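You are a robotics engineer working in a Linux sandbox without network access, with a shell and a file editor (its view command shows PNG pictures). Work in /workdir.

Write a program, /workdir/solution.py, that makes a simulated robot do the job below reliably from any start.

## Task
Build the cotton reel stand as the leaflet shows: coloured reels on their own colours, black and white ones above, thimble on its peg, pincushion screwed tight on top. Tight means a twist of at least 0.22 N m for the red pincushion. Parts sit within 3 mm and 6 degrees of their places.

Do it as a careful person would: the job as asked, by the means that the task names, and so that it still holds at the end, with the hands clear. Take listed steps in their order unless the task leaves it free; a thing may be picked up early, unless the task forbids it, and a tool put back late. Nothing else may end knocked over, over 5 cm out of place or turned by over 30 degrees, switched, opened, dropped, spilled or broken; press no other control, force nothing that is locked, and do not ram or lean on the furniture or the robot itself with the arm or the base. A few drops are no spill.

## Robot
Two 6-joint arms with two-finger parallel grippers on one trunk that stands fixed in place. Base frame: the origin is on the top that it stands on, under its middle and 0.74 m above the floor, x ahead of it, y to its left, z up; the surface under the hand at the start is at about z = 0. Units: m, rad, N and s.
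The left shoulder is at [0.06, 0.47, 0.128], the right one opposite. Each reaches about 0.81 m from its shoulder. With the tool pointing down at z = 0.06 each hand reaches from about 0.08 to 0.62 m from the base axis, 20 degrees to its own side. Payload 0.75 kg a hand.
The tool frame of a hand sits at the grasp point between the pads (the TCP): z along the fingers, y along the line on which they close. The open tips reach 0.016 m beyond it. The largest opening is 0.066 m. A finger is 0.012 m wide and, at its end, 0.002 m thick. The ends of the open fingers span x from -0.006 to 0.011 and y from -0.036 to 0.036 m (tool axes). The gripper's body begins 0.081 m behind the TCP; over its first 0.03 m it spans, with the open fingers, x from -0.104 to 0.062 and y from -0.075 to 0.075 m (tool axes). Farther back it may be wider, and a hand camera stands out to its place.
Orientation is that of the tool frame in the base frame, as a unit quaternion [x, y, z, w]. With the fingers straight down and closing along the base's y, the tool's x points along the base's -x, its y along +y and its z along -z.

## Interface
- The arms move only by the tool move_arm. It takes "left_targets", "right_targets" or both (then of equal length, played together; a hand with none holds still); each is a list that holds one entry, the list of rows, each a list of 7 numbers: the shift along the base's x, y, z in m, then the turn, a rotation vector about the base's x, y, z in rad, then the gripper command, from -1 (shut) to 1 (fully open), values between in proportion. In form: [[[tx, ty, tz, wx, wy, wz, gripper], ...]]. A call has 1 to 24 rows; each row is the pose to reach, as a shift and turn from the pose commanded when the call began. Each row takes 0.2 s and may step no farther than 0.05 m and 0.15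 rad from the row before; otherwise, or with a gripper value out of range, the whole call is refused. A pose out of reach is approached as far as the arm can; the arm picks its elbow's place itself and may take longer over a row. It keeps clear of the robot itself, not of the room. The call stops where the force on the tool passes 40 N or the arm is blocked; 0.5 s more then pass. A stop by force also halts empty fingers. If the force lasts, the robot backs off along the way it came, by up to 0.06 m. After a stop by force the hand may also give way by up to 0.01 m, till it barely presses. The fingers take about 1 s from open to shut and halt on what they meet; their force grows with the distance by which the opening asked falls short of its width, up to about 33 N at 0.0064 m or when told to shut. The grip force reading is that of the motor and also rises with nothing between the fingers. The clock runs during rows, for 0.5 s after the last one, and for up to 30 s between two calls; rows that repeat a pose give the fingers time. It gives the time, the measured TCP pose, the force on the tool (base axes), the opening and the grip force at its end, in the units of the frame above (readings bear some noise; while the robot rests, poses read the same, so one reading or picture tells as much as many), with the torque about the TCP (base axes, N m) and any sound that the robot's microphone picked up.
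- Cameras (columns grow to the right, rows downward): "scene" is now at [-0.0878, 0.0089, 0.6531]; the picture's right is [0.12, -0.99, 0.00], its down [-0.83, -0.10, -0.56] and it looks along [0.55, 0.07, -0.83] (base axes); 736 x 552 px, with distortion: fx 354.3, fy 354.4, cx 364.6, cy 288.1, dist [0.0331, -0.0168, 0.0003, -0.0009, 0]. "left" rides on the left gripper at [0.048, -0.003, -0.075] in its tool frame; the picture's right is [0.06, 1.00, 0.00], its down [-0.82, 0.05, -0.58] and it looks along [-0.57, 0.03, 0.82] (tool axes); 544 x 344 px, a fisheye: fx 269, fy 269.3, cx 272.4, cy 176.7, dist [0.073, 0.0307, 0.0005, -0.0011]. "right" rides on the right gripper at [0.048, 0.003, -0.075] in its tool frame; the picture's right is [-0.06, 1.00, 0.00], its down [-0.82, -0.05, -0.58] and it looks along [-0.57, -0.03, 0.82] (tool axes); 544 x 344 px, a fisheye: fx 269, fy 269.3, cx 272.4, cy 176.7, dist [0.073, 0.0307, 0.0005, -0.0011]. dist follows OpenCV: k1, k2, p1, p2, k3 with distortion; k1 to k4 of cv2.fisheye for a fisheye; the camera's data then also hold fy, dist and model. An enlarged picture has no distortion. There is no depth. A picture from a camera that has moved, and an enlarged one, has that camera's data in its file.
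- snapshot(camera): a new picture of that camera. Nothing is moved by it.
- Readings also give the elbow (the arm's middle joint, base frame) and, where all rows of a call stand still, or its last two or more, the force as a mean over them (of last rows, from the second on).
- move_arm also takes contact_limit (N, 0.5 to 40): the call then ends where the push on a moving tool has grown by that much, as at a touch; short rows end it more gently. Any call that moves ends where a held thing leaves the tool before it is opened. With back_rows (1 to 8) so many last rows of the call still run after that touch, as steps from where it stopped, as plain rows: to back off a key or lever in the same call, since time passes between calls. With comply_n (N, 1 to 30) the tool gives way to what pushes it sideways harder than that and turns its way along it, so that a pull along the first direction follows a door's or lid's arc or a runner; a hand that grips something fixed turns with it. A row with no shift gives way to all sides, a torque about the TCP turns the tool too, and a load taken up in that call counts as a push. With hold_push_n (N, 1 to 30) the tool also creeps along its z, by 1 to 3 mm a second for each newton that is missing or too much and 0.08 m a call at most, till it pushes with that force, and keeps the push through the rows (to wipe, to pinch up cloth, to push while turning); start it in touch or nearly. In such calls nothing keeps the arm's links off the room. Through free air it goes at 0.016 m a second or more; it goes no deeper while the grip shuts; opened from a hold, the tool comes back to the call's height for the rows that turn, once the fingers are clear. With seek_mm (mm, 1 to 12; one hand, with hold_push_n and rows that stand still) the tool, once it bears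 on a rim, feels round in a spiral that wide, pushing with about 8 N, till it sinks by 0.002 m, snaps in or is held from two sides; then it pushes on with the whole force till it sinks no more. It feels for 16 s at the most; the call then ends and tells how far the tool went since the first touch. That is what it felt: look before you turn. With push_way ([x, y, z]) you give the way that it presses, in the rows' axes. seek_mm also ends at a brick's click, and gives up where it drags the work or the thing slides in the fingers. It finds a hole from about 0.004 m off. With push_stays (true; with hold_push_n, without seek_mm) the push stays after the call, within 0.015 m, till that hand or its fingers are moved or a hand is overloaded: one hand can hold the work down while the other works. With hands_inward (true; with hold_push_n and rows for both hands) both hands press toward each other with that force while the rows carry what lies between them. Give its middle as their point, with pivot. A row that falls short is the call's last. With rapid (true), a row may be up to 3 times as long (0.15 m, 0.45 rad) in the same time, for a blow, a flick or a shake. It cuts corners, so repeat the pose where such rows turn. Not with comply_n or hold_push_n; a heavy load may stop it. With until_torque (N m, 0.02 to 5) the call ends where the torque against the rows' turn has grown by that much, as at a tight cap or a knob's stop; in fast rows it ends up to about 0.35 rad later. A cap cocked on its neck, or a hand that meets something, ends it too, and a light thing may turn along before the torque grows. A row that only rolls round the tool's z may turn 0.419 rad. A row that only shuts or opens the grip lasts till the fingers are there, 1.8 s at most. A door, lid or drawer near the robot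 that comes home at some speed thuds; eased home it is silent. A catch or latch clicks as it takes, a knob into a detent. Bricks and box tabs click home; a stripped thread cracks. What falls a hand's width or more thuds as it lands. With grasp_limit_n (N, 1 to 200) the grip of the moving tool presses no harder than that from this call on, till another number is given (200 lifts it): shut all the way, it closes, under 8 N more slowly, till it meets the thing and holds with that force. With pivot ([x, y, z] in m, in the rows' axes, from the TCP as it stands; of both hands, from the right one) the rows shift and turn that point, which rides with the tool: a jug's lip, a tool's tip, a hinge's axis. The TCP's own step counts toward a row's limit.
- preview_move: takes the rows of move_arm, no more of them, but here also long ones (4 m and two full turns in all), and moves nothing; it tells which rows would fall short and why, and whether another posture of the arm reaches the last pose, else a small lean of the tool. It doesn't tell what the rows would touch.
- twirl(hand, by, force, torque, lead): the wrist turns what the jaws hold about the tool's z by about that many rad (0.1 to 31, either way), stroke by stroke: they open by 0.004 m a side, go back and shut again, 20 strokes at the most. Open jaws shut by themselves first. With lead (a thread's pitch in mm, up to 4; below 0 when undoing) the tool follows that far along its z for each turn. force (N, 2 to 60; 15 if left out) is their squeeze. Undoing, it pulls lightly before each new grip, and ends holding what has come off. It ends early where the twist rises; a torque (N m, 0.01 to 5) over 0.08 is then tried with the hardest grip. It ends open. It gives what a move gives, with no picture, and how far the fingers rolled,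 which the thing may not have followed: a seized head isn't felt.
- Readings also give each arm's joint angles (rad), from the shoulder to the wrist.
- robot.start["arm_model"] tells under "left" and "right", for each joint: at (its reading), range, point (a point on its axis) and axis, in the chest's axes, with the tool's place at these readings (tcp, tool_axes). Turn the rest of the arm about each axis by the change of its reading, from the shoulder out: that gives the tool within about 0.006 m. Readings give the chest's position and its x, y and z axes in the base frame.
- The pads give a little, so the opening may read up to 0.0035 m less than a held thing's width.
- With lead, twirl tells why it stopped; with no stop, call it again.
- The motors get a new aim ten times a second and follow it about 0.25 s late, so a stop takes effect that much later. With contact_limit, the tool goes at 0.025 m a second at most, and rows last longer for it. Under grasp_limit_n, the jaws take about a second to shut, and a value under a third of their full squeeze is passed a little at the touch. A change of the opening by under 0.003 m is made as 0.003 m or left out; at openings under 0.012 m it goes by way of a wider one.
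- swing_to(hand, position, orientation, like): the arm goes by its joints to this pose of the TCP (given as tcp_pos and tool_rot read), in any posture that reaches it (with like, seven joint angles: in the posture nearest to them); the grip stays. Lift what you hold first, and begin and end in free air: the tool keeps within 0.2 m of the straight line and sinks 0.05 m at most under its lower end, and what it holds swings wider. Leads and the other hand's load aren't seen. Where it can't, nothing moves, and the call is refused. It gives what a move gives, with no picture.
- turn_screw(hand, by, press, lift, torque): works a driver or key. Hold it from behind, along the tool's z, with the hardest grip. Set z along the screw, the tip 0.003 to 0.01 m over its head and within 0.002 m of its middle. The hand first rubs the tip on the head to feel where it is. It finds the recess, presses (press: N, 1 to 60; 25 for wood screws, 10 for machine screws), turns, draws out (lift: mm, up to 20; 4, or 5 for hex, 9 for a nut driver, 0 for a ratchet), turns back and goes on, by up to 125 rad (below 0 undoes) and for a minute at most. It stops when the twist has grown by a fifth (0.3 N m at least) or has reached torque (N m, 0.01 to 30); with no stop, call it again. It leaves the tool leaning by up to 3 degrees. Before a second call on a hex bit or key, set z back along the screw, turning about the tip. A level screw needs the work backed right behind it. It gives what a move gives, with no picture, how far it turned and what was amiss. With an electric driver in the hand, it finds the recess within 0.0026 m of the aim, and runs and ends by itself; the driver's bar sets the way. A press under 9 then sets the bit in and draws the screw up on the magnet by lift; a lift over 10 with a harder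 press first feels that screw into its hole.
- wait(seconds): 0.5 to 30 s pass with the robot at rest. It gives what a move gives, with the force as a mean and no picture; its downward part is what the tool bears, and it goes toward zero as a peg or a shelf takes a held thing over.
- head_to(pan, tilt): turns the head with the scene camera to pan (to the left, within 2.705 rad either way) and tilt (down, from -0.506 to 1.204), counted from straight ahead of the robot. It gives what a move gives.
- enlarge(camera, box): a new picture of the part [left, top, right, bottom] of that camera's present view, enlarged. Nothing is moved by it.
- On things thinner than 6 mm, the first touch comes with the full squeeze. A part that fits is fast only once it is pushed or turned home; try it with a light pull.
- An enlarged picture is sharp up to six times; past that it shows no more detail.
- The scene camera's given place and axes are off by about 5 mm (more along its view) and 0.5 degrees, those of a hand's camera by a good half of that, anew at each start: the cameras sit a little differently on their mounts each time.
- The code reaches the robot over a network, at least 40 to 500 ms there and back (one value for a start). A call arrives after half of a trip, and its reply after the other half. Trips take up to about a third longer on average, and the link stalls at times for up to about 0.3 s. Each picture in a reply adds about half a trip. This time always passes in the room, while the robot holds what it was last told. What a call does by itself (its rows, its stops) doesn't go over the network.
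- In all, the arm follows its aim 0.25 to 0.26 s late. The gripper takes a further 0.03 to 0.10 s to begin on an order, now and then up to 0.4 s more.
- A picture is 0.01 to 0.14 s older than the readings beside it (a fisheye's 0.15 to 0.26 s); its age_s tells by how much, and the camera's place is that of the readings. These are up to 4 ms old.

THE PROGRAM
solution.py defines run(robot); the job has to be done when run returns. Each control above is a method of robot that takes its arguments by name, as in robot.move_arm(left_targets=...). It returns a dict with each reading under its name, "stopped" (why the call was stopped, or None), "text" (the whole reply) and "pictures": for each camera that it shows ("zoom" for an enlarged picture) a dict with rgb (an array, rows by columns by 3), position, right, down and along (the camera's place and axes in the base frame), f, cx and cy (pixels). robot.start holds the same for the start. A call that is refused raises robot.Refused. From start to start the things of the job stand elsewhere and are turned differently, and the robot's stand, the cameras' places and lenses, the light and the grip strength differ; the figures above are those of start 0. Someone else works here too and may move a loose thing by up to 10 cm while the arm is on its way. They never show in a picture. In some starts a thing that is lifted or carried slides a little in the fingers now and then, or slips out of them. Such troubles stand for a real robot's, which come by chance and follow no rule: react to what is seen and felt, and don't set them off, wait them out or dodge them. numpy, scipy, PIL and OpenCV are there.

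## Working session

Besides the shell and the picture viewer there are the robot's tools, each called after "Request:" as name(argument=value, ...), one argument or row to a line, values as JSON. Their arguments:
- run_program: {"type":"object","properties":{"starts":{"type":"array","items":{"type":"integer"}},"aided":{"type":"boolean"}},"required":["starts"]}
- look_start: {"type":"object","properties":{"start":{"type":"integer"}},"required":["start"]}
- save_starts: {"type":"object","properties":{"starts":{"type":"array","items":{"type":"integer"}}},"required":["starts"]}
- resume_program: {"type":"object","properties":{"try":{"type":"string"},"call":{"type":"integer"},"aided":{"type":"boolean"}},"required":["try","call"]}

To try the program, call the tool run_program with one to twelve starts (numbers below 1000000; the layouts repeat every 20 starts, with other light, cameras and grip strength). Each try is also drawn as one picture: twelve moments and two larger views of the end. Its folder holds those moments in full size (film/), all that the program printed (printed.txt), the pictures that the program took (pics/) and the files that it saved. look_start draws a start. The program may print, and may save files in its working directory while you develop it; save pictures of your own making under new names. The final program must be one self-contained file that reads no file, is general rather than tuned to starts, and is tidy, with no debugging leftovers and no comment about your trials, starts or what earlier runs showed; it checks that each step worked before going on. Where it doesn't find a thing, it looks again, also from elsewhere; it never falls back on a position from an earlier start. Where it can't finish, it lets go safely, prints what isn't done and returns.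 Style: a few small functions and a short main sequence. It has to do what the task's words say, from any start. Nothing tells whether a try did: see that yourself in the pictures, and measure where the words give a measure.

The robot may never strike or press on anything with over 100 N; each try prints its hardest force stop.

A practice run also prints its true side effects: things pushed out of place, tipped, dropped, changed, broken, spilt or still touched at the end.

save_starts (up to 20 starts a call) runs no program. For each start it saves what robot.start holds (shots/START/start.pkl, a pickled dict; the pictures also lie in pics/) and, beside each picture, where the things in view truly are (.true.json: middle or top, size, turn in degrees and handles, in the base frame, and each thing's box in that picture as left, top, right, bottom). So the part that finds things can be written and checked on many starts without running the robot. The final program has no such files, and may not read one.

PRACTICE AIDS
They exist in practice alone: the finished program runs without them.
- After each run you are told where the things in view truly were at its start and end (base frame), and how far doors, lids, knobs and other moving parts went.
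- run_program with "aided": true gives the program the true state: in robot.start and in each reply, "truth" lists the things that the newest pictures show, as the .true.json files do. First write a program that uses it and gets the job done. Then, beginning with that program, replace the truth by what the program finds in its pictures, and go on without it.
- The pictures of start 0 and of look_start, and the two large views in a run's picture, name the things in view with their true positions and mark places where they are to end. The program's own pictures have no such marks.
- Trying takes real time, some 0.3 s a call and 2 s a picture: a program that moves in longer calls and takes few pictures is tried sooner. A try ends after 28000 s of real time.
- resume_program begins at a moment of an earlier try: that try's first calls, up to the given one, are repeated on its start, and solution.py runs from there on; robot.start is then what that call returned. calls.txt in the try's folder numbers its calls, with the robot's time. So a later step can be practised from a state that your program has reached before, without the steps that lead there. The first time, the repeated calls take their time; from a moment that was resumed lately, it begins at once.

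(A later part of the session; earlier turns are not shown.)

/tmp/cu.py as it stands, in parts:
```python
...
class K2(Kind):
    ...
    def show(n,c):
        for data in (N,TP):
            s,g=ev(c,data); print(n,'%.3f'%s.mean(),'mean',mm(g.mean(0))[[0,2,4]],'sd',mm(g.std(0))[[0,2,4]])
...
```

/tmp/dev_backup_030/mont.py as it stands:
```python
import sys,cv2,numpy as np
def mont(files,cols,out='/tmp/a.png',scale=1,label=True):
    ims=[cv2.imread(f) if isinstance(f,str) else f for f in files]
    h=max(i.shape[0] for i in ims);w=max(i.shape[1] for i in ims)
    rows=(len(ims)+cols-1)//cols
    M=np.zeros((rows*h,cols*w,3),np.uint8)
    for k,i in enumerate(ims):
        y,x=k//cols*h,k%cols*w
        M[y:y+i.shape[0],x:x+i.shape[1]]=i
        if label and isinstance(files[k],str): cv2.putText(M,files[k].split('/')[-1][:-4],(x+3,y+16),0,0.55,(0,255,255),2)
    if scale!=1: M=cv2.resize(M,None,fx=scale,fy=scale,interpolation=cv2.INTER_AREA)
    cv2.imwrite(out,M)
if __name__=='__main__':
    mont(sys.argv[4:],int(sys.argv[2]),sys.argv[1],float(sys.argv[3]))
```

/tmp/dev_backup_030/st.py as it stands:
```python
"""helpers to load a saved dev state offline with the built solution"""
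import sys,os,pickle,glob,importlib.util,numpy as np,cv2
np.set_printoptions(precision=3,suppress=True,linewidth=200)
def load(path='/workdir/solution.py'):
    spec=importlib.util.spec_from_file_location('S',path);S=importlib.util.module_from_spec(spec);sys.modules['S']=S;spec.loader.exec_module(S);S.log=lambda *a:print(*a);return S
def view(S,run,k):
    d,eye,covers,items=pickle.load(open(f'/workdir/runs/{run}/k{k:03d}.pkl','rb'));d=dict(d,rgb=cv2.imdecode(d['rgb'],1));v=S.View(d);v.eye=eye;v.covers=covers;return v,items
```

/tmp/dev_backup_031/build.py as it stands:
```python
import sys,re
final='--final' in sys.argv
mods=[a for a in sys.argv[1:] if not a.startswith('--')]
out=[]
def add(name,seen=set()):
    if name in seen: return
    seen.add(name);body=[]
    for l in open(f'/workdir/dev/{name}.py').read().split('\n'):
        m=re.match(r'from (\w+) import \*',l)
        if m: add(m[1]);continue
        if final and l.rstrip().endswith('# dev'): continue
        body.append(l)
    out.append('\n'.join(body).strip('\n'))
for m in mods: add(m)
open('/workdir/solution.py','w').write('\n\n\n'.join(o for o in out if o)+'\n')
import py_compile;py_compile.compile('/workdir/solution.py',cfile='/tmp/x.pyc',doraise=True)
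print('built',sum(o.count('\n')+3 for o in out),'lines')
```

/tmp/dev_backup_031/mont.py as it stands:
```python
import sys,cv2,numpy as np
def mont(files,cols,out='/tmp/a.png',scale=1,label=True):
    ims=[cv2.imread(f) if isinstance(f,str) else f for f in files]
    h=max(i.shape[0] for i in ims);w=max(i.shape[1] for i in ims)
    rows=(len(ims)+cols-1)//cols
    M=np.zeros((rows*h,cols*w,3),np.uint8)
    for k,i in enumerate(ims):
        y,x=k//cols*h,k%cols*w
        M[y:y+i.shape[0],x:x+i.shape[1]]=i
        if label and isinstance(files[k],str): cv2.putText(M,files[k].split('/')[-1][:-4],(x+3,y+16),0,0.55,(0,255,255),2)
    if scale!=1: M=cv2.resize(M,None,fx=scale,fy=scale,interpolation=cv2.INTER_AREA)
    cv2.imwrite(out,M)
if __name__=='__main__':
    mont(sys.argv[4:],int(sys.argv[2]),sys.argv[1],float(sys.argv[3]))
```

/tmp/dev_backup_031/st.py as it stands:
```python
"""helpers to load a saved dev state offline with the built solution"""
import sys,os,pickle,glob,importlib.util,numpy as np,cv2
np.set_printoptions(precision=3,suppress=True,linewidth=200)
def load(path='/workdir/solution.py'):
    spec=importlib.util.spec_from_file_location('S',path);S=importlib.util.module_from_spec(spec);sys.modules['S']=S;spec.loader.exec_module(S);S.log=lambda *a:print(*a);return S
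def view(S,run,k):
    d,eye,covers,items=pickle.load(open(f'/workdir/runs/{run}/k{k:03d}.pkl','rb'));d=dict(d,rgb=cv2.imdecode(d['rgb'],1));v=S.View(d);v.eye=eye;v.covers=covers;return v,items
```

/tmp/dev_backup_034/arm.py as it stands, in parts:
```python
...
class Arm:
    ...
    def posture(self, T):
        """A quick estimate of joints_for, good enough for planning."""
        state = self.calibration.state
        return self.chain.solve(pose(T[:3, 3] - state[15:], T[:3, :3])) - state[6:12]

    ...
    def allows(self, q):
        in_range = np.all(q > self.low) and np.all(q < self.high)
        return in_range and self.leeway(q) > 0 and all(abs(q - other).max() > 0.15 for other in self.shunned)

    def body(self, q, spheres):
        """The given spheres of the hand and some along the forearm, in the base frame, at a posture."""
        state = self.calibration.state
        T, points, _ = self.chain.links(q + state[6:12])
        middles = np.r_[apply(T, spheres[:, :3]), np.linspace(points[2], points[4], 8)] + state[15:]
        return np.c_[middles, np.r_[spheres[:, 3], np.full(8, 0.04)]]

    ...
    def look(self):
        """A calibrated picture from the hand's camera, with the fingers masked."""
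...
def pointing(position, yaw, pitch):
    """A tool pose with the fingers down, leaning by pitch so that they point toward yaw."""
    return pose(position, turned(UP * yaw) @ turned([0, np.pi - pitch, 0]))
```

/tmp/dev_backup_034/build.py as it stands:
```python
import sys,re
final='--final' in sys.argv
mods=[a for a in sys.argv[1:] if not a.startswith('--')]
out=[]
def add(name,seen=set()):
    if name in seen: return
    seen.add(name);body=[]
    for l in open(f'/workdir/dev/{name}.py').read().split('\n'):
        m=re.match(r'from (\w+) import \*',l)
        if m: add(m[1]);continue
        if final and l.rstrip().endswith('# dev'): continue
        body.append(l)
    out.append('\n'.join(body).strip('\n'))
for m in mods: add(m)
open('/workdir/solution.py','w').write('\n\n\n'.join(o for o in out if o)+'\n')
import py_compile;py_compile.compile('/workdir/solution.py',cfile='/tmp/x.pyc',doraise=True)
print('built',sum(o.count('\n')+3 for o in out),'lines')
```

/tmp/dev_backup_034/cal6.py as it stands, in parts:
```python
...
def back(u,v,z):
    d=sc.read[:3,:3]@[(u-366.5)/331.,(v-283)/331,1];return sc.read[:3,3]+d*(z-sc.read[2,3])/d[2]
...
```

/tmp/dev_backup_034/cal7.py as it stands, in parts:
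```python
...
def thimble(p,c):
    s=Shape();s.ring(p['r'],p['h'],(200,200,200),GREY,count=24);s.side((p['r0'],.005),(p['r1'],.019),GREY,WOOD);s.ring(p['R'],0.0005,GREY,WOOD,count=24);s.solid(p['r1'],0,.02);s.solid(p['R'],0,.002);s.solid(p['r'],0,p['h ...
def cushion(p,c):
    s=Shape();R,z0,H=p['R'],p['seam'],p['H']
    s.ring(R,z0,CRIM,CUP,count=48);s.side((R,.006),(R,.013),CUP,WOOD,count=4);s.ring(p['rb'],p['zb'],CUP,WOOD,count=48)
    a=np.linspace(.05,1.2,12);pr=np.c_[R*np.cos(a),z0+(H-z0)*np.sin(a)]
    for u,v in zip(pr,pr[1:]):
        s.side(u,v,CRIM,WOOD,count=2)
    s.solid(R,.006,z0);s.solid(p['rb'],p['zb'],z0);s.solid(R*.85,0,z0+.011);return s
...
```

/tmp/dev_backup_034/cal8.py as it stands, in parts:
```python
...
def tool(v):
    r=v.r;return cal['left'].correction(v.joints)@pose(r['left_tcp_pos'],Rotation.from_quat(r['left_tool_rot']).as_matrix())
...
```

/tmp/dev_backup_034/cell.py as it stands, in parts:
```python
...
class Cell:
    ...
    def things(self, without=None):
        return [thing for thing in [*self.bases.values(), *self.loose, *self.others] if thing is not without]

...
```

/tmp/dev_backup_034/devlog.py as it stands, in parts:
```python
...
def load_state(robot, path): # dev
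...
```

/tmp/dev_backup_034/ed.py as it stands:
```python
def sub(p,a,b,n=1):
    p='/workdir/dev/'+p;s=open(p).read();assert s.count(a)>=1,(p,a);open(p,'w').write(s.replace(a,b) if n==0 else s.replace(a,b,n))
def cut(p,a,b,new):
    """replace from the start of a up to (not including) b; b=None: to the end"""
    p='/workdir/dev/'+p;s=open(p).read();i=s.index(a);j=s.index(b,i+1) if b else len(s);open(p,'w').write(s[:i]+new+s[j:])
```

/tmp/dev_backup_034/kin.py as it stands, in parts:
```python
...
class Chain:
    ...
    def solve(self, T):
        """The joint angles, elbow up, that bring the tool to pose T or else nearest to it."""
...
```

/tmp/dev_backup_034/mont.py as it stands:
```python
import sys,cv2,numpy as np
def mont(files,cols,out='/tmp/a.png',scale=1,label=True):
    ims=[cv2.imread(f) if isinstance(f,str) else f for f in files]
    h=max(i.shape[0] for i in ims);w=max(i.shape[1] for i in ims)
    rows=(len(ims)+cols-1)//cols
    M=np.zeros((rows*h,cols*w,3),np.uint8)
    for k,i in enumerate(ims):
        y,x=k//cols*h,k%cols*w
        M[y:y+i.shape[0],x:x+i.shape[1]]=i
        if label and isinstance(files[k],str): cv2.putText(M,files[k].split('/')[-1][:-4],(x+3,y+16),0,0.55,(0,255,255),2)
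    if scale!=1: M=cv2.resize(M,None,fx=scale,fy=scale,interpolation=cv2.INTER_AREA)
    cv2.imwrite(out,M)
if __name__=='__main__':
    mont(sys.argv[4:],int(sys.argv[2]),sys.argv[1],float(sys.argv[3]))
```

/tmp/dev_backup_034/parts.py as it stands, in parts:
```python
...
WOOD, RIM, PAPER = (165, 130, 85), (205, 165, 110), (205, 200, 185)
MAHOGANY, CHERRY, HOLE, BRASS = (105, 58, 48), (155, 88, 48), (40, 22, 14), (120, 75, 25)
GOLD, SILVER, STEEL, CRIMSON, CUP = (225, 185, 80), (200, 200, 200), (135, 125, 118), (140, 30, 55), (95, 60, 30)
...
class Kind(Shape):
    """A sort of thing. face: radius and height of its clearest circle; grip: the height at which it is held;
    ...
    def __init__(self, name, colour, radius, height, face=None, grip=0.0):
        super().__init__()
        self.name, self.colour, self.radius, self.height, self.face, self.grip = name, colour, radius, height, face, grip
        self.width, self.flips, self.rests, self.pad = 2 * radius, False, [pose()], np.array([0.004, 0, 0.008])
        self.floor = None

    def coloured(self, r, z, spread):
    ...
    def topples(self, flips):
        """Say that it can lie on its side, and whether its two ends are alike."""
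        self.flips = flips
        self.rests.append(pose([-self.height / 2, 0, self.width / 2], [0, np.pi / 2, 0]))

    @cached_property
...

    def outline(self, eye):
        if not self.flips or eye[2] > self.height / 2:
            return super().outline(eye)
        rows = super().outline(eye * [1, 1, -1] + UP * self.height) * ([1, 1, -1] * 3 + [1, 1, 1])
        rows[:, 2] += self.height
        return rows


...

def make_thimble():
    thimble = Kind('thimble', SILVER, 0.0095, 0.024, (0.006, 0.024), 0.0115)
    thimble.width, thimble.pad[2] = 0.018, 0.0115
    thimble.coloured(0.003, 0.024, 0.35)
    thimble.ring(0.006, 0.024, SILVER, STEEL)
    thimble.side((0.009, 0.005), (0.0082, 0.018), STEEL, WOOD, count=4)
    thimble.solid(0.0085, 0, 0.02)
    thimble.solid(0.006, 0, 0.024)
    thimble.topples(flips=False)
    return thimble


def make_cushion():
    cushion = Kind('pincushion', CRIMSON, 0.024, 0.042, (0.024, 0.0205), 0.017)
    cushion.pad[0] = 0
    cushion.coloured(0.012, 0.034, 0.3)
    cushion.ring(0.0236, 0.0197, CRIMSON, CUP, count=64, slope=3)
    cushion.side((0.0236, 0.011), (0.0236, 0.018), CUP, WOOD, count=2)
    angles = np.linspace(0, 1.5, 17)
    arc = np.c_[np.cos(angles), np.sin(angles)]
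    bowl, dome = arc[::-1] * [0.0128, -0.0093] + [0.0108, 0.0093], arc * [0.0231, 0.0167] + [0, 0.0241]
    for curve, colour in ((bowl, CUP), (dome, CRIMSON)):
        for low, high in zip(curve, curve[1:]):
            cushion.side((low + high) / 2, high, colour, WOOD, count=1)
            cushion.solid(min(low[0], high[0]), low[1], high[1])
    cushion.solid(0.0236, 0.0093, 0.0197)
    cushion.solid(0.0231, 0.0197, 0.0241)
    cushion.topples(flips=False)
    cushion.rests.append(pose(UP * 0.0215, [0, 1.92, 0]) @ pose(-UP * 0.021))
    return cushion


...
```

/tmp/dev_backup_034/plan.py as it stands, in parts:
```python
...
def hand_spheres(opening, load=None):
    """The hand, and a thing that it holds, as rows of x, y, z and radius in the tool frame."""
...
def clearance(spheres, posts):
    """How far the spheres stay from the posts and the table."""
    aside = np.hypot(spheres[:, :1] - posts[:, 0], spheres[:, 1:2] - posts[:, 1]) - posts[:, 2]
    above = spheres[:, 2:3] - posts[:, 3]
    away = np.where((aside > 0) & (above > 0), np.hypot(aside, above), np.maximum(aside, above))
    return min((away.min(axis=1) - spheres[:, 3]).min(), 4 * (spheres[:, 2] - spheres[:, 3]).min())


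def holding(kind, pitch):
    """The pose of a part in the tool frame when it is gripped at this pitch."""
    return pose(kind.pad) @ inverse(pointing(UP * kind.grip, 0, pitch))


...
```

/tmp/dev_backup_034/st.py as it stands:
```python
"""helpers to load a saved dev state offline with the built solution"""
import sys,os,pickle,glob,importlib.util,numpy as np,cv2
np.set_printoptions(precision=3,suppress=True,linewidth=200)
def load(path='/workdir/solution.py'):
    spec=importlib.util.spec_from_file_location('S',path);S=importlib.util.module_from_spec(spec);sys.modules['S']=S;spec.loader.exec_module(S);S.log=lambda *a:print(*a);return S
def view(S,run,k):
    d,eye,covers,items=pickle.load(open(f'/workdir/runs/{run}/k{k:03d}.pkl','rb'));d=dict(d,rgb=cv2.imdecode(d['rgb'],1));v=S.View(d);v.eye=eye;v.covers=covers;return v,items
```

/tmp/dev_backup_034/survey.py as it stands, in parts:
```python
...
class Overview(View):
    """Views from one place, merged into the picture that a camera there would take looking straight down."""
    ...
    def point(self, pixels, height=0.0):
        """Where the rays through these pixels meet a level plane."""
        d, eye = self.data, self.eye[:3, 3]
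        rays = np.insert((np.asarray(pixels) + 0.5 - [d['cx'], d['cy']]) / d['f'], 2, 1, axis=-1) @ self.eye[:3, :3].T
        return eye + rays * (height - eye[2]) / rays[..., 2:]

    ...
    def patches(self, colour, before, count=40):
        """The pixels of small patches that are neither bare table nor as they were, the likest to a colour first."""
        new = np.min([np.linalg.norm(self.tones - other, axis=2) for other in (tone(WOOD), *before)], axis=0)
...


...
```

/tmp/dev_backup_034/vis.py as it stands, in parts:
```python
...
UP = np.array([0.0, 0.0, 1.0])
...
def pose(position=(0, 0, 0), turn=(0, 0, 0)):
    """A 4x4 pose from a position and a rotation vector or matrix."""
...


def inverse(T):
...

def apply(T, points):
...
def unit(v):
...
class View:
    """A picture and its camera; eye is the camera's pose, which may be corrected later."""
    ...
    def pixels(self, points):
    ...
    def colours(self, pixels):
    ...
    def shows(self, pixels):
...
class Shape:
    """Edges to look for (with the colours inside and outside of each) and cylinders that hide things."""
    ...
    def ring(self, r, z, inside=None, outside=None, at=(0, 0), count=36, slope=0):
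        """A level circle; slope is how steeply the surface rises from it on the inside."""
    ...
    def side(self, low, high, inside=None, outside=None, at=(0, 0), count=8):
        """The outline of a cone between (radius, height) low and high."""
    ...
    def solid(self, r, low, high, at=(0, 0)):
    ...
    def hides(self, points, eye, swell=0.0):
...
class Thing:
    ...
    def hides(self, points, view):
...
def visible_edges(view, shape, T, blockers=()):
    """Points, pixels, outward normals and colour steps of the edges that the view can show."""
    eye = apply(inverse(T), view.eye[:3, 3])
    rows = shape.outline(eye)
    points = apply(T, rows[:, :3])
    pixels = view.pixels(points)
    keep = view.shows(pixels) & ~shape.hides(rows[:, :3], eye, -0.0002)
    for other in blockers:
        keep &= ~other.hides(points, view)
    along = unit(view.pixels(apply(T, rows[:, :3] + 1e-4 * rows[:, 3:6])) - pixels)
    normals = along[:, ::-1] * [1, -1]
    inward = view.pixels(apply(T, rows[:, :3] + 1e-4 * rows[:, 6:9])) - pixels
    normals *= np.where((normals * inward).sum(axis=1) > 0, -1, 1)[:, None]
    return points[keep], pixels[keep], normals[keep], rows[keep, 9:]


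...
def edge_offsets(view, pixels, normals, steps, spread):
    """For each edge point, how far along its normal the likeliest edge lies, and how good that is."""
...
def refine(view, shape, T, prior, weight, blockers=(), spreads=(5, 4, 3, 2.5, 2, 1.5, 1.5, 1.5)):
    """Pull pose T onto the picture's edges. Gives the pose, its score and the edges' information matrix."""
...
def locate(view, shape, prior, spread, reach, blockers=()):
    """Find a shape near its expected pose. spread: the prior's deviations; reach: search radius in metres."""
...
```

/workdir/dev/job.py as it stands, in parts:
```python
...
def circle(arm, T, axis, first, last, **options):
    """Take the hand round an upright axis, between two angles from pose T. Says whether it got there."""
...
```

View /tmp/a.png

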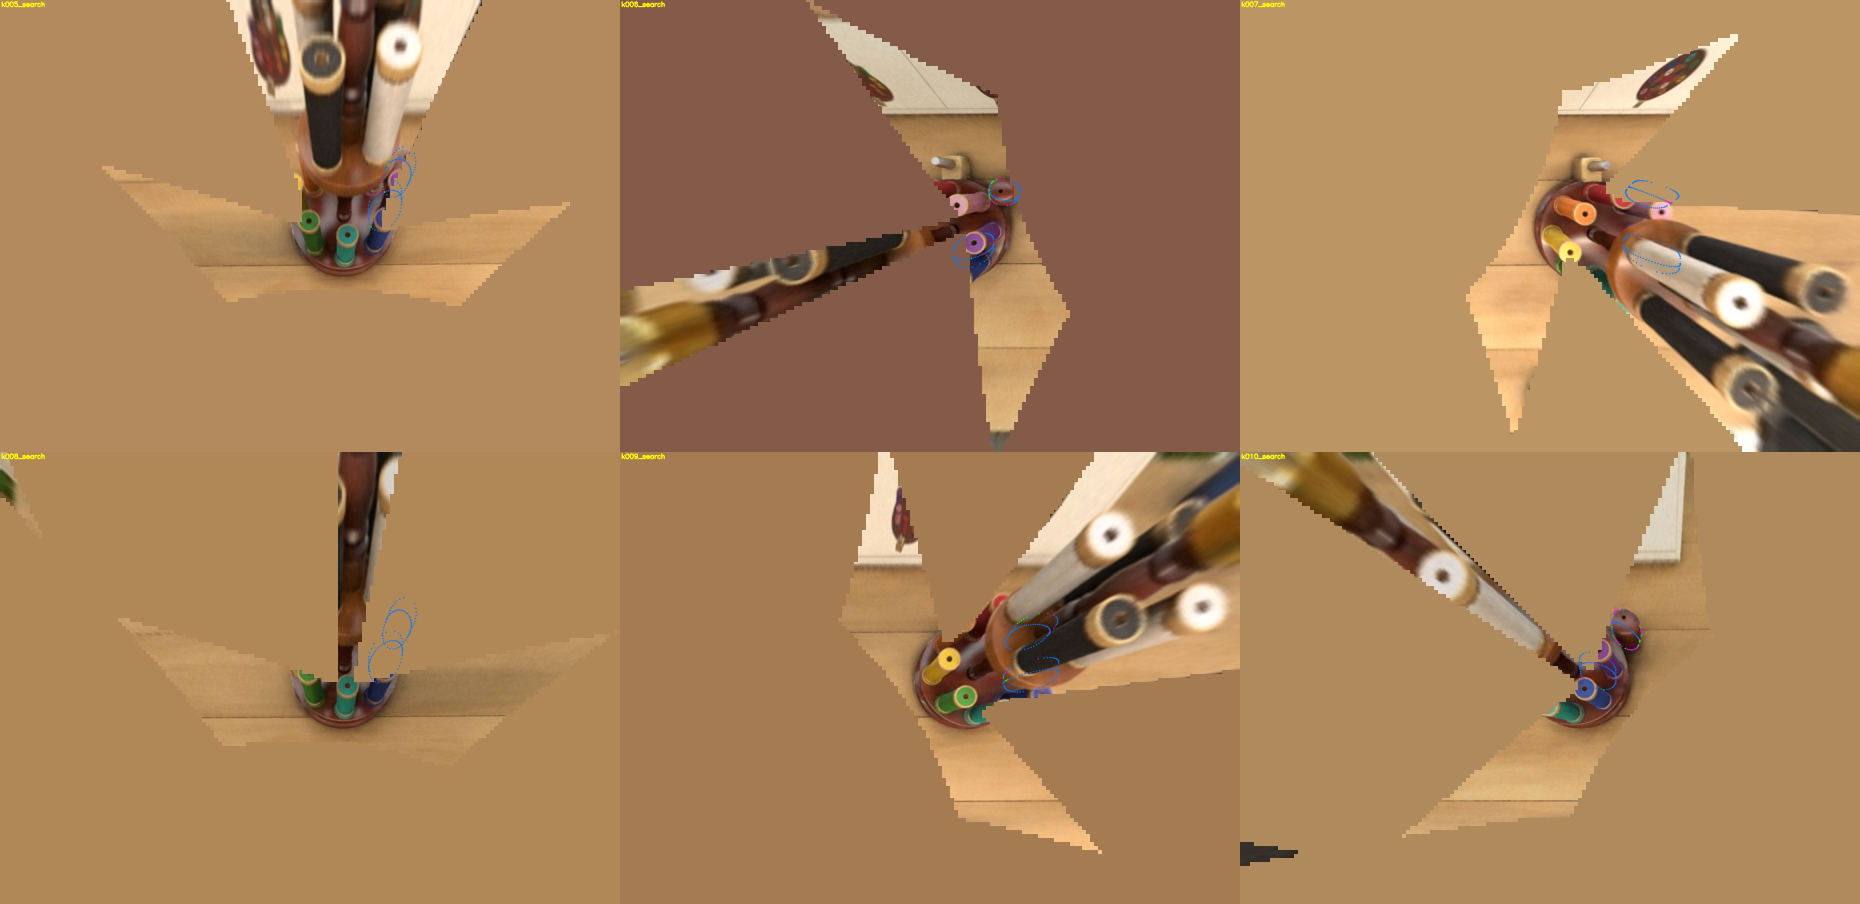

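```bash
cd /workdir
cat >> dev/st.py <<'EOF'
class _R:
    start=None;Refused=Exception;n=0
def state(S,path): return S.load_state(_R(),'/workdir/runs/'+path)
def picture(run,n):
    import json
    f=glob.glob(f'/workdir/runs/{run}/pics/{n:03d}_*.json') if isinstance(n,int) else [f'/workdir/runs/{run}/pics/{n}.json']
    d=json.load(open(f[0]));d['rgb']=cv2.imread(f[0][:-4]+'png')[:,:,::-1].copy();return d
def raw_view(S,run,n,arm,width):
    """a calibrated hand view from a run's pics; sets the arm's joints"""
    mount=S.inverse(arm.chain.tool)@S.View(picture(run,'000_'+arm.hand)).read
    d=picture(run,n);arm.joints=arm.chain.solve(S.View(d).read@S.inverse(mount));arm.width=width
    class R:
        def snapshot(s,camera): return {'pictures':{camera:d}}
    arm.robot=R();return arm.look()
def overlay(S,v,items,centre=None,half=60,k=3,label=''):
    im=cv2.resize(np.ascontiguousarray(np.asarray(v.data['rgb'])[:,:,::-1]),None,fx=k,fy=k,interpolation=cv2.INTER_CUBIC)
    for shape,T,bl in items:
        P,px,n,stp=S.visible_edges(v,shape,T,bl)
        if len(px):
            for p,o,g in zip(px,*S.edge_offsets(v,px,n,stp,1.5)):
                cv2.circle(im,tuple(np.round(((p+.5)*k-.5)*16).astype(int)),22,(0,255,0) if g>.3 and abs(o)<1.2 else (255,0,255) if g>.3 else (255,120,0),-1,cv2.LINE_AA,4)
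    c=v.pixels(S.apply(items[0][1],[0,0,items[0][0].height/2])) if centre is None else np.array(centre)
    im=cv2.getRectSubPix(im,(2*half*k,2*half*k),tuple(float(x) for x in c*k));cv2.putText(im,label,(3,16),0,.55,(255,0,0),2);return im
EOF
python3 dev/build.py job; cat runs/035_start91/pics/155_right.json | head -c 700; cat > /tmp/t_th.py <<'EOF'
import sys; sys.path.insert(0,'/workdir/dev')
import st, numpy as np, cv2
from mont import mont
S=st.load(); S.log=lambda *a:None
cell=st.state(S,'036_start91/state00.pkl'); arm=cell.arms[1]
def model(rim=.0098,hole=.0063,z1=.0205,r1=.0081,r0=.0091):
    t=S.Kind('thimble',S.SILVER,0.0095,0.024,(0.006,0.024),0.0115)
    t.ring(.006,.024,S.SILVER,S.STEEL)
    t.ring(hole,0,S.HOLE,S.STEEL,count=24); t.ring(rim,0)
    t.side((r0,.004),(r1,z1-.001),count=8); t.side((r1-.0005,z1+.001),(.0065,.0232),count=3); t.side((rim,.0005),(rim,.0025),count=2)
    t.solid(.0085,0,.02); t.solid(.006,0,.024); t.solid(rim,0,.003)
    return t
K=model()
ims=[]
for n,c,w in [(82,(260,125),.018),(92,(260,130),.018),(237,(258,135),.018),(260,(260,140),.018),(189,(258,145),.018),(168,(260,140),.018)]:
    v=st.raw_view(S,'035_start91',n,arm,w); back=S.inverse(arm.tool()); v.eye=back@v.eye
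    best=[]
    for p in range(-180,180,15):
        for x in (-.004,0,.004):
          for z in (-.004,0,.004):
            T=S.pose([x,0,z])@S.holding(S.THIMBLE,np.radians(p))
            F,s,_=S.refine(v,K,T,T,np.diag(1/np.square([.004,.001,.004,.03,.12,.03])))
            best.append((s,F))
    s,F=max(best,key=lambda b:b[0]); 
    print(n,round(s,2),'pitch',np.degrees(np.arctan2(F[0,2],-F[2,2])).round(),(S.apply(F,[0,0,.0115])*1e3).round(1))
    ims.append(st.overlay(S,v,[(K,F,[])],c,50,4,str(n)))
mont(ims,3,'/tmp/a.png')
EOF
python3 /tmp/t_th.py
```

```text
built 1747 lines
{"position": [0.1495, -0.0312, 0.165], "right": [0.9959, 0.0782, -0.0434], "down": [0.0756, -0.9956, -0.0564], "along": [-0.0476, 0.0529, -0.9974], "f": 269.0, "cx": 272.4, "cy": 176.7, "fy": 269.3, "dist": [0.073, 0.0307, 0.0005, -0.0011], "model": "fisheye", "age_s": 0.185}82 0.62 pitch -17.0 [ 0.   0.2 12.4]
92 0.36 pitch -61.0 [-3.1  0.  11.1]
237 0.35 pitch 128.0 [-2.  -0.3 19. ]
260 0.4 pitch 135.0 [4.2 0.5 6.4]
189 0.27 pitch 130.0 [-1.6 -0.  10.9]
168 0.33 pitch -47.0 [-1.2 -0.2 10.4]
```

View /tmp/a.png

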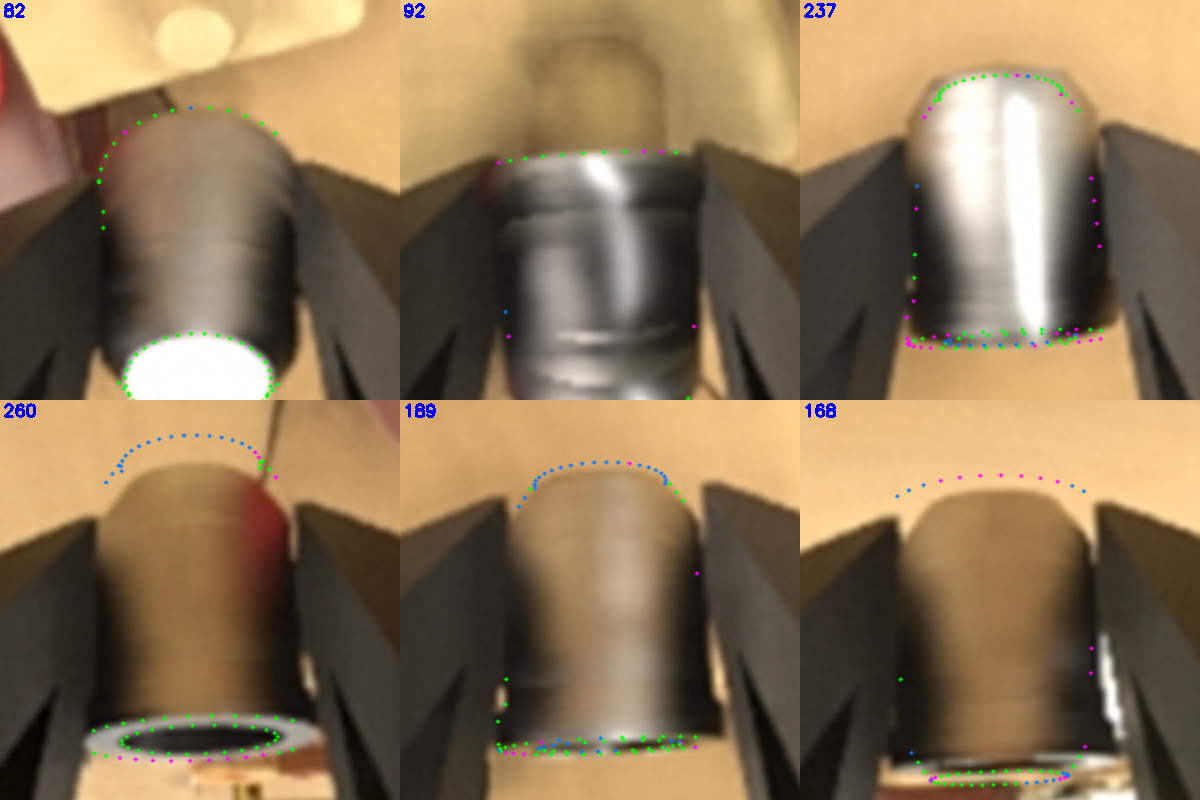

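```bash
cd /workdir && cat > /tmp/t_th2.py <<'EOF'
import sys; sys.path.insert(0,'/workdir/dev')
import st, numpy as np, cv2
from mont import mont
S=st.load(); S.log=lambda *a:None
cell=st.state(S,'036_start91/state00.pkl'); arm=cell.arms[1]
def model(rim=.0101,hole=.0064,z1=.0205,r1=.0081,r0=.0091):
    t=S.Kind('thimble',S.SILVER,0.0095,0.024,(0.006,0.024),0.0115)
    t.ring(.006,.024,S.SILVER,S.STEEL)
    t.ring(hole,0,S.HOLE,S.WOOD,count=36); t.ring(rim,0)
    t.side((r0,.004),(r1,z1-.001),count=6); t.side((r1-.0005,z1+.001),(.0065,.0232),count=2)
    t.solid(.0085,0,.02); t.solid(.006,0,.024); t.solid(rim,0,.003)
    return t
K=model()
ims=[]
for n in [138,155,208,227,244,246,279,284,303,329,346,364,382,422]:
    v=st.raw_view(S,'035_start91',n,arm,.036)
    T=arm.tool(); # ray through the gap
    best=[]
    for back in (.0,):
        o=S.Overview([v]); px=o.patches(S.SILVER,(),40); pts=o.point(px,.01)
        near=S.apply(T,[0,0,0]); 
        cand=[p for p in pts if np.linalg.norm((p-near)[:2])<.07][:2]
    for c in cand:
      for yaw in range(0,360,30):
        G=S.pose(c*[1,1,0],S.UP*np.radians(yaw))@S.pose([-.012,0,.0095],[0,np.pi/2,0])
        F,s,_=S.locate(v,K,G,[.005,.005,.001,.05,.05,.2],.006)
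        best.append((s,F))
    if not best: print(n,'none');continue
    s,F=max(best,key=lambda b:b[0])
    s2,F2=max((b for b in best if b[1][:3,2]@F[:3,2]<-.7),key=lambda b:b[0],default=(0,F))
    def dark(F):
        out=[]
        for z in (0,.024):
            eye=S.apply(S.inverse(F),v.eye[:3,3]); ob=np.degrees(np.arcsin((eye[2]-z)/np.linalg.norm(eye-[0,0,z])))*(1 if z else -1)
            pts=np.array([[.003*np.cos(a),.003*np.sin(a),z] for a in np.arange(8)*np.pi/4])
            out.append('%3.0f deg %3.0f'%(ob,np.median(v.colours(v.pixels(S.apply(F,pts))).mean(axis=1))))
        return out
    print(n,round(s,2),round(s2,2),dark(F),'axis z %.2f'%F[2,2])
    ims.append(st.overlay(S,v,[(K,F,[])],None,36,4,'%d %.2f/%.2f'%(n,s,s2)))
mont(ims,5,'/tmp/a.png')
EOF
python3 /tmp/t_th2.py
```

```text
138 0.32 0.27 [' 26 deg  53', '-34 deg 214'] axis z -0.02
155 0.33 0.29 ['-13 deg  65', '  5 deg 202'] axis z 0.00
208 0.33 0.22 [' -7 deg 149', ' -3 deg 220'] axis z 0.01
227 0.3 0.22 [' -4 deg 135', ' -4 deg 162'] axis z 0.01
244 0.32 0.21 ['  0 deg 194', '-11 deg 154'] axis z 0.02
246 0.35 0.31 [' 17 deg  68', '-24 deg 168'] axis z 0.01
279 none
284 0.23 0.2 ['-28 deg 231', ' 20 deg 220'] axis z 0.01
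303 0.31 0.27 ['  0 deg  93', '-10 deg  91'] axis z -0.01
329 0.31 0.25 [' 36 deg  66', '-43 deg 145'] axis z -0.01
346 0.4 0.24 ['-27 deg  90', ' 20 deg 205'] axis z -0.01
364 0.2 0.17 ['  2 deg  80', '-13 deg 161'] axis z 0.01
382 0.36 0.3 ['-24 deg 169', ' 16 deg 247'] axis z 0.01
422 0.29 0.22 [' 18 deg  53', '-29 deg 227'] axis z -0.02
```

View /tmp/a.png

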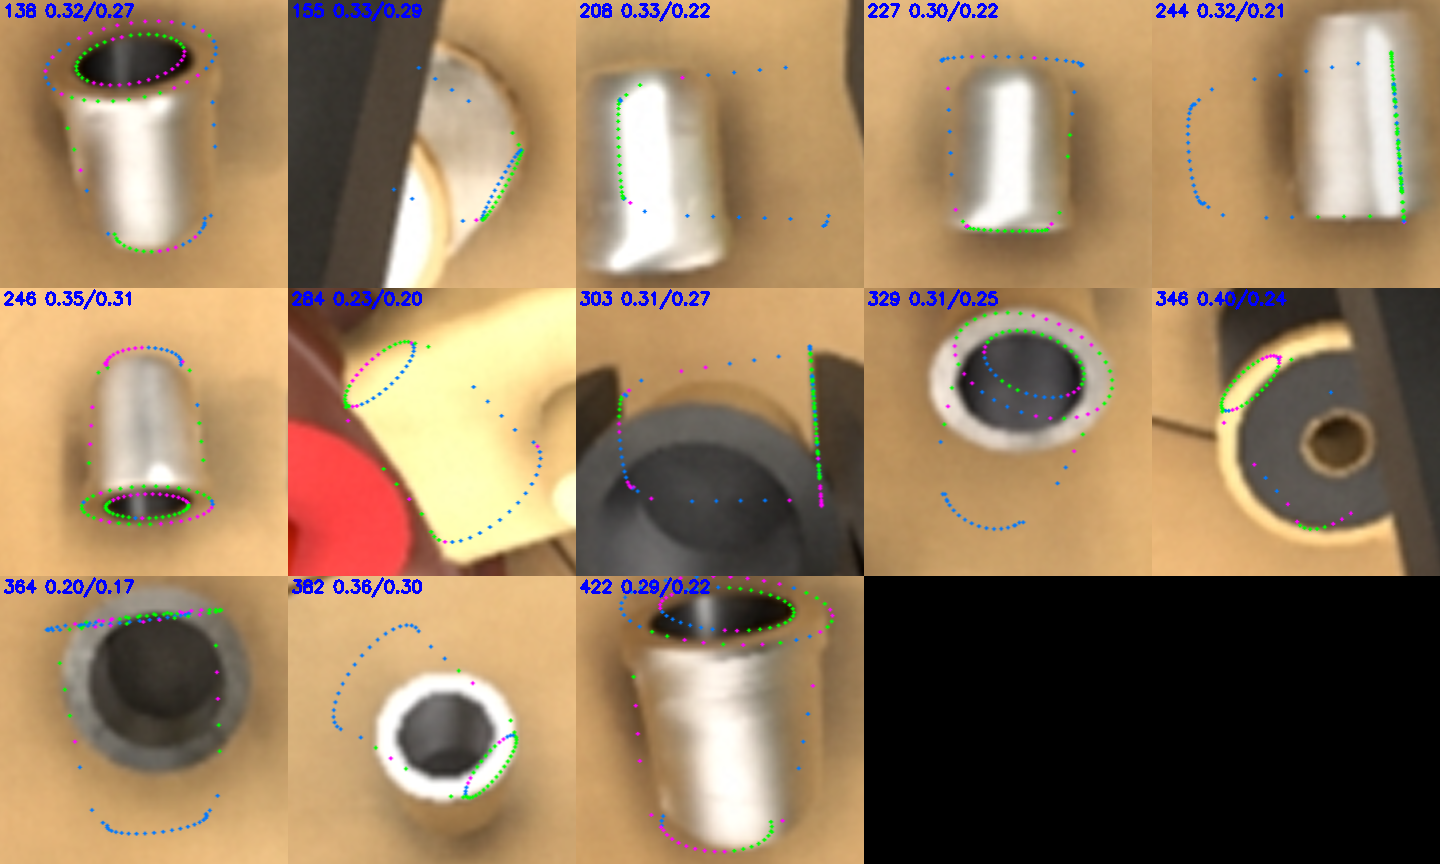

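```bash
cd /workdir && cat > /tmp/t_th3.py <<'EOF'
import sys,glob; sys.path.insert(0,'/workdir/dev')
import st, numpy as np, cv2
from mont import mont
S=st.load(); S.log=lambda *a:None
cell=st.state(S,'036_start91/state00.pkl'); arm=cell.arms[1]
def model(f=.72):
    t=S.Kind('thimble',S.SILVER,0.0095,0.024,(0.006,0.024),0.0115)
    t.ring(.0064,0,S.HOLE,S.WOOD,count=16)
    t.ring(.0098,0.0005,S.SILVER,S.WOOD,count=20,slope=100)
    t.ring(.0062,0.0235,S.SILVER,S.WOOD,count=14,slope=-100)
    t.side((f*.0092,.003),(f*.0081,.02),S.SILVER,S.WOOD,count=12)
    t.solid(.0057,0,.024); t.solid(.0098,0,.002)
    return t
K=model()
rest=S.pose([-.012,0,.0095],[0,np.pi/2+.07,0])
def fit(v,c,spread,reach):
    best=[]
    for yaw in range(0,360,20):
        G=S.pose(c*[1,1,0],S.UP*np.radians(yaw))@rest
        F,s,_=S.locate(v,K,G,spread,reach); best.append((s,F))
    s,F=max(best,key=lambda b:b[0])
    s2=max((b[0] for b in best if b[1][:3,2]@F[:3,2]<-.8),default=0)
    s3=max((b[0] for b in best if abs(b[1][:3,2]@F[:3,2])<.8),default=0)
    return s,s2,s3,F
def onplane(v,px,z=.01):
    g=np.mgrid[0:.6:.001,-.3:.3:.001].reshape(2,-1).T; g=np.c_[g,np.full(len(g),z)]
    return g[np.argmin(np.linalg.norm(v.pixels(g)-px,axis=1))]
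ims=[]
for n,px in [(138,(260,92)),(155,(268,120)),(208,(268,160)),(227,(268,105)),(244,(260,128)),(246,(268,125))]:
    v=st.raw_view(S,'035_start91',n,arm,.036)
    s,s2,s3,F=fit(v,onplane(v,px),[.005,.005,.001,.02,.02,.2],.008)
    ims.append(st.overlay(S,v,[(K,F,[])],None,36,4,'%d %.2f/%.2f/%.2f'%(n,s,s2,s3)))
zs=sorted(int(f.split('/')[-1][:3]) for f in glob.glob('runs/035_start91/pics/*_zoom.json'))
groups=[];cur=[]
for z in zs:
    d=st.picture('035_start91',z)
    if cur and z-cur[-1][0]>2: groups.append(cur);cur=[]
    cur.append((z,d))
groups.append(cur)
for g in [g for g in groups if len(g)>=12][1:]:
    v=S.Overview([S.View(d) for _,d in g[-12:]]); v.eye=cell.scene_error@v.read
    pts=[p for p in v.point(v.patches(S.SILVER,(cell.first_tones,)),.01) if not any(t.hides(p[None],v)[0] for t in cell.things())]
    s,s2,s3,F=fit(v,pts[0],[.01,.01,.001,.02,.02,.2],.012)
    ims.append(st.overlay(S,v,[(K,F,[])],None,36,4,'%d %.2f/%.2f/%.2f'%(g[0][0],s,s2,s3)))
mont(ims,6,'/tmp/a.png')
EOF
python3 /tmp/t_th3.py
```

```text
(no output)
```

View /tmp/a.png

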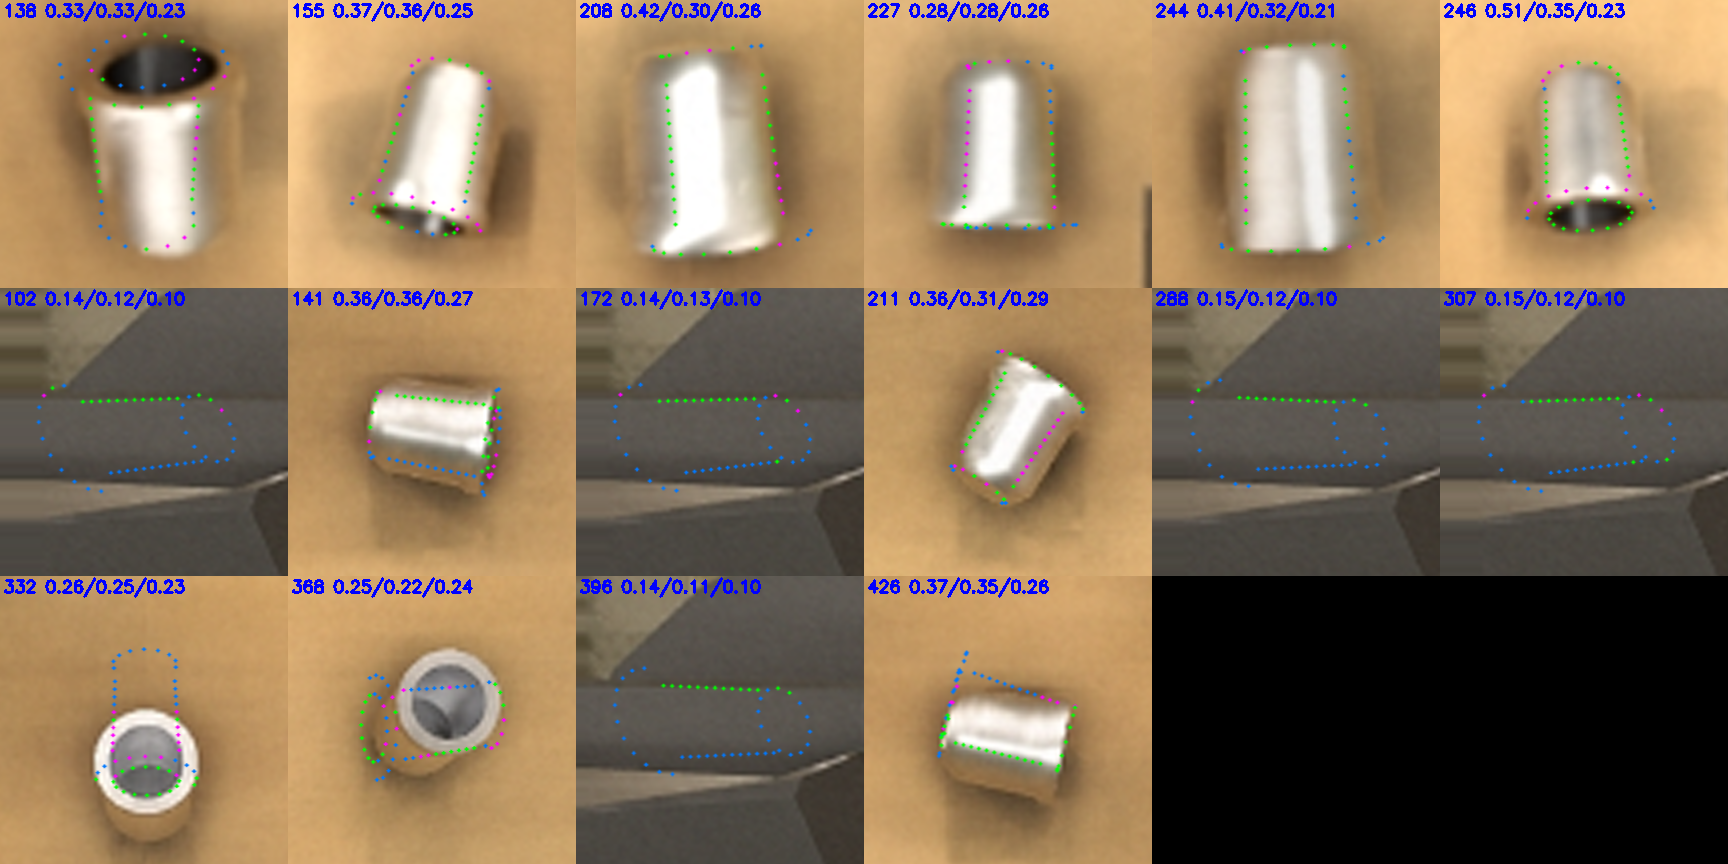

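```bash
cd /workdir/dev && python3 - <<'EOF'
from ed import *
# ---- thimble: a second outline for side views, upside-down rests
sub('vis.py','''    def outline(self, eye):
        """Rows of point''','''    def seen(self, T, eye):
        """The shape that describes its looks at pose T from a point in its own frame."""
        return self

    def outline(self, eye):
        """Rows of point''')
sub('vis.py','''    rows = shape.outline(eye)
    points = apply(T, rows[:, :3])''','''    shape = shape.seen(T, eye)
    rows = shape.outline(eye)
    points = apply(T, rows[:, :3])''')
sub('parts.py','''        self.floor = None
''','''        self.floor, self.colours, self.side_view = None, [colour], self
''')
sub('parts.py','''        """Say that it can lie on its side, and whether its two ends are alike."""
        self.flips = flips
        self.rests.append(pose([-self.height / 2, 0, self.width / 2], [0, np.pi / 2, 0]))
''','''        """Say that it can lie on its side, and whether its two ends are alike; if not, it can also stand on its head."""
        self.flips = flips
        self.rests.append(pose([-self.height / 2, 0, self.width / 2], [0, np.pi / 2, 0]))
        if not flips:
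            self.rests.append(pose(UP * self.height, [0, np.pi, 0]))
''')
sub('parts.py','''    def outline(self, eye):
        if not self.flips''','''    def seen(self, T, eye):
        return self.side_view if abs(T[2, 2]) < 0.3 or unit(eye - UP * self.height)[2] < 0.26 else self

    def outline(self, eye):
        if not self.flips''')
sub('parts.py','''def make_thimble():
''','''def make_thimble():
    """It mirrors what is round it, so from the side only its ends and a band along its middle show."""
''')
sub('parts.py','''    thimble.topples(flips=False)
''','''    thimble.topples(flips=False)
    band = thimble.side_view = Shape()
    band.ring(0.0066, 0, HOLE, STEEL, count=20)
    band.ring(0.01, 0.0003, count=24)
    band.ring(0.0062, 0.0237, count=14)
    band.side((0.0066, 0.003), (0.0058, 0.02), SILVER, WOOD, count=12)
    band.solid(0.0057, 0, 0.024)
    band.solid(0.01, 0, 0.002)
''')
sub('parts.py','''    cushion.pad[0] = 0
''','''    cushion.pad[0] = 0
    cushion.colours.append(CUP)
    cushion.ring(0.0034, 0, HOLE, CUP, count=16)
''')
EOF
cd /workdir && python3 dev/build.py job && cat > /tmp/t_cov.py <<'EOF'
import sys,glob,itertools; sys.path.insert(0,'/workdir/dev')
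import st, numpy as np
S=st.load(); S.log=lambda *a:None
fish=st.picture('035_start91','000_right')
def vp(cell,arm,target,yaw,pitch,room,nearest,off):
    yaw+=np.arctan2(*(target[:2]-arm.chain.shoulder[:2])[::-1])
    ray=S.pointing([0,0,0],yaw,pitch+off)[:3,2]
    for distance in np.arange(nearest,.45,.015):
        T=S.pointing(target-distance*ray,yaw,pitch)@S.pose([-.048,0,.075]); q=arm.posture(T)
        if arm.allows(q) and S.clearance(arm.body(q,S.hand_spheres(S.WIDEST)),cell.posts())>room: return T
def seen(cell,T,P):
    v=S.View(fish); M=np.array([[0,1,0],[-.82,0,-.575],[-.575,0,.82]]).T
    v.eye=T@S.pose([.048,0,-.075],S.Rotation.from_matrix(M).as_matrix())
    for side in(-1,1):
        v.covers.append(S.cv2.convexHull(v.pixels(S.apply(T,(S.FINGER_CORNERS+[0,.033,0])*[1,side,1])).astype(np.float32))[:,0])
    ok=np.linalg.norm(P-v.eye[:3,3],axis=1)<.45
    for d in np.r_[np.eye(3)[:2],-np.eye(3)[:2]]*.015:
        ok&=v.shows(v.pixels(P+d))
    for t in cell.things(): ok&=~t.hides(P,v)
    return ok
cells=[st.state(S,f[5:]) for f in sorted(glob.glob('runs/03[04]_start*/state17.pkl'))[::2]]
res={}
for cell in cells:
    cell.loose=[]; c=cell.stand.pose[:3,3]
    g=np.mgrid[-.3:.3:.01,-.3:.3:.01].reshape(2,-1).T; P=np.c_[g+c[:2],np.full(len(g),.015)]
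    posts=cell.posts(); P=P[(np.linalg.norm(P[:,None,:2]-posts[:,:2],axis=2)-posts[:,2]).min(axis=1)>.013]
    hid=np.zeros(len(P),bool)
    for b in cell.bases.values():
        for d in (-.012,0,.012): hid|=b.hides(P+[0,d,0],cell.scene)
    for o in cell.others: hid&=~o.hides(P,cell.scene)
    P=P[hid]; behind=c+.13*S.unit((c-cell.scene.eye[:3,3])*[1,1,0])
    for name,target in (('behind',behind),('middle',c)):
      for pitch,near,off in itertools.product((0,.2,.4),(.24,.33),(.25,.38)):
        tot=np.zeros(len(P),bool);n=0;first=0
        for yaw,arm in itertools.product((.8,-.8,0),cell.arms):
            T=vp(cell,arm,target,yaw,pitch,.04,near,off)
            if T is not None: s=seen(cell,T,P);tot|=s;n+=1;first=max(first,s.mean())
        res.setdefault((name,pitch,near,off),[]).append((tot.mean(),first,n))
for k,r in res.items(): r=np.array(r);print(k,'cover mean %.2f min %.2f best single %.2f views %.1f'%(r[:,0].mean(),r[:,0].min(),r[:,1].mean(),r[:,2].mean()))
EOF
python3 /tmp/t_cov.py
```

```text
built 1767 lines
('behind', 0, 0.24, 0.25) cover mean 0.27 min 0.00 best single 0.27 views 0.9
('behind', 0, 0.24, 0.38) cover mean 0.39 min 0.00 best single 0.39 views 1.2
('behind', 0, 0.33, 0.25) cover mean 0.28 min 0.00 best single 0.28 views 0.7
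('behind', 0, 0.33, 0.38) cover mean 0.39 min 0.00 best single 0.39 views 1.0
('behind', 0.2, 0.24, 0.25) cover mean 0.73 min 0.00 best single 0.72 views 2.0
('behind', 0.2, 0.24, 0.38) cover mean 0.95 min 0.79 best single 0.92 views 2.9
('behind', 0.2, 0.33, 0.25) cover mean 0.74 min 0.00 best single 0.74 views 1.6
('behind', 0.2, 0.33, 0.38) cover mean 0.96 min 0.80 best single 0.95 views 2.9
('behind', 0.4, 0.24, 0.25) cover mean 0.97 min 0.94 best single 0.85 views 4.6
('behind', 0.4, 0.24, 0.38) cover mean 0.98 min 0.97 best single 0.96 views 4.6
('behind', 0.4, 0.33, 0.25) cover mean 0.98 min 0.95 best single 0.94 views 4.5
('behind', 0.4, 0.33, 0.38) cover mean 0.99 min 0.97 best single 0.96 views 4.6
('middle', 0, 0.24, 0.25) cover mean 0.75 min 0.00 best single 0.45 views 2.4
('middle', 0, 0.24, 0.38) cover mean 0.80 min 0.61 best single 0.58 views 3.9
('middle', 0, 0.33, 0.25) cover mean 0.69 min 0.00 best single 0.49 views 2.0
('middle', 0, 0.33, 0.38) cover mean 0.72 min 0.22 best single 0.57 views 2.9
('middle', 0.2, 0.24, 0.25) cover mean 0.97 min 0.93 best single 0.52 views 4.6
('middle', 0.2, 0.24, 0.38) cover mean 1.00 min 1.00 best single 0.56 views 6.0
('middle', 0.2, 0.33, 0.25) cover mean 0.99 min 0.98 best single 0.65 views 4.6
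('middle', 0.2, 0.33, 0.38) cover mean 1.00 min 1.00 best single 0.65 views 6.0
('middle', 0.4, 0.24, 0.25) cover mean 1.00 min 1.00 best single 0.64 views 6.0
('middle', 0.4, 0.24, 0.38) cover mean 0.97 min 0.90 best single 0.53 views 6.0
('middle', 0.4, 0.33, 0.25) cover mean 1.00 min 1.00 best single 0.78 views 6.0
('middle', 0.4, 0.33, 0.38) cover mean 1.00 min 1.00 best single 0.62 views 5.7
```

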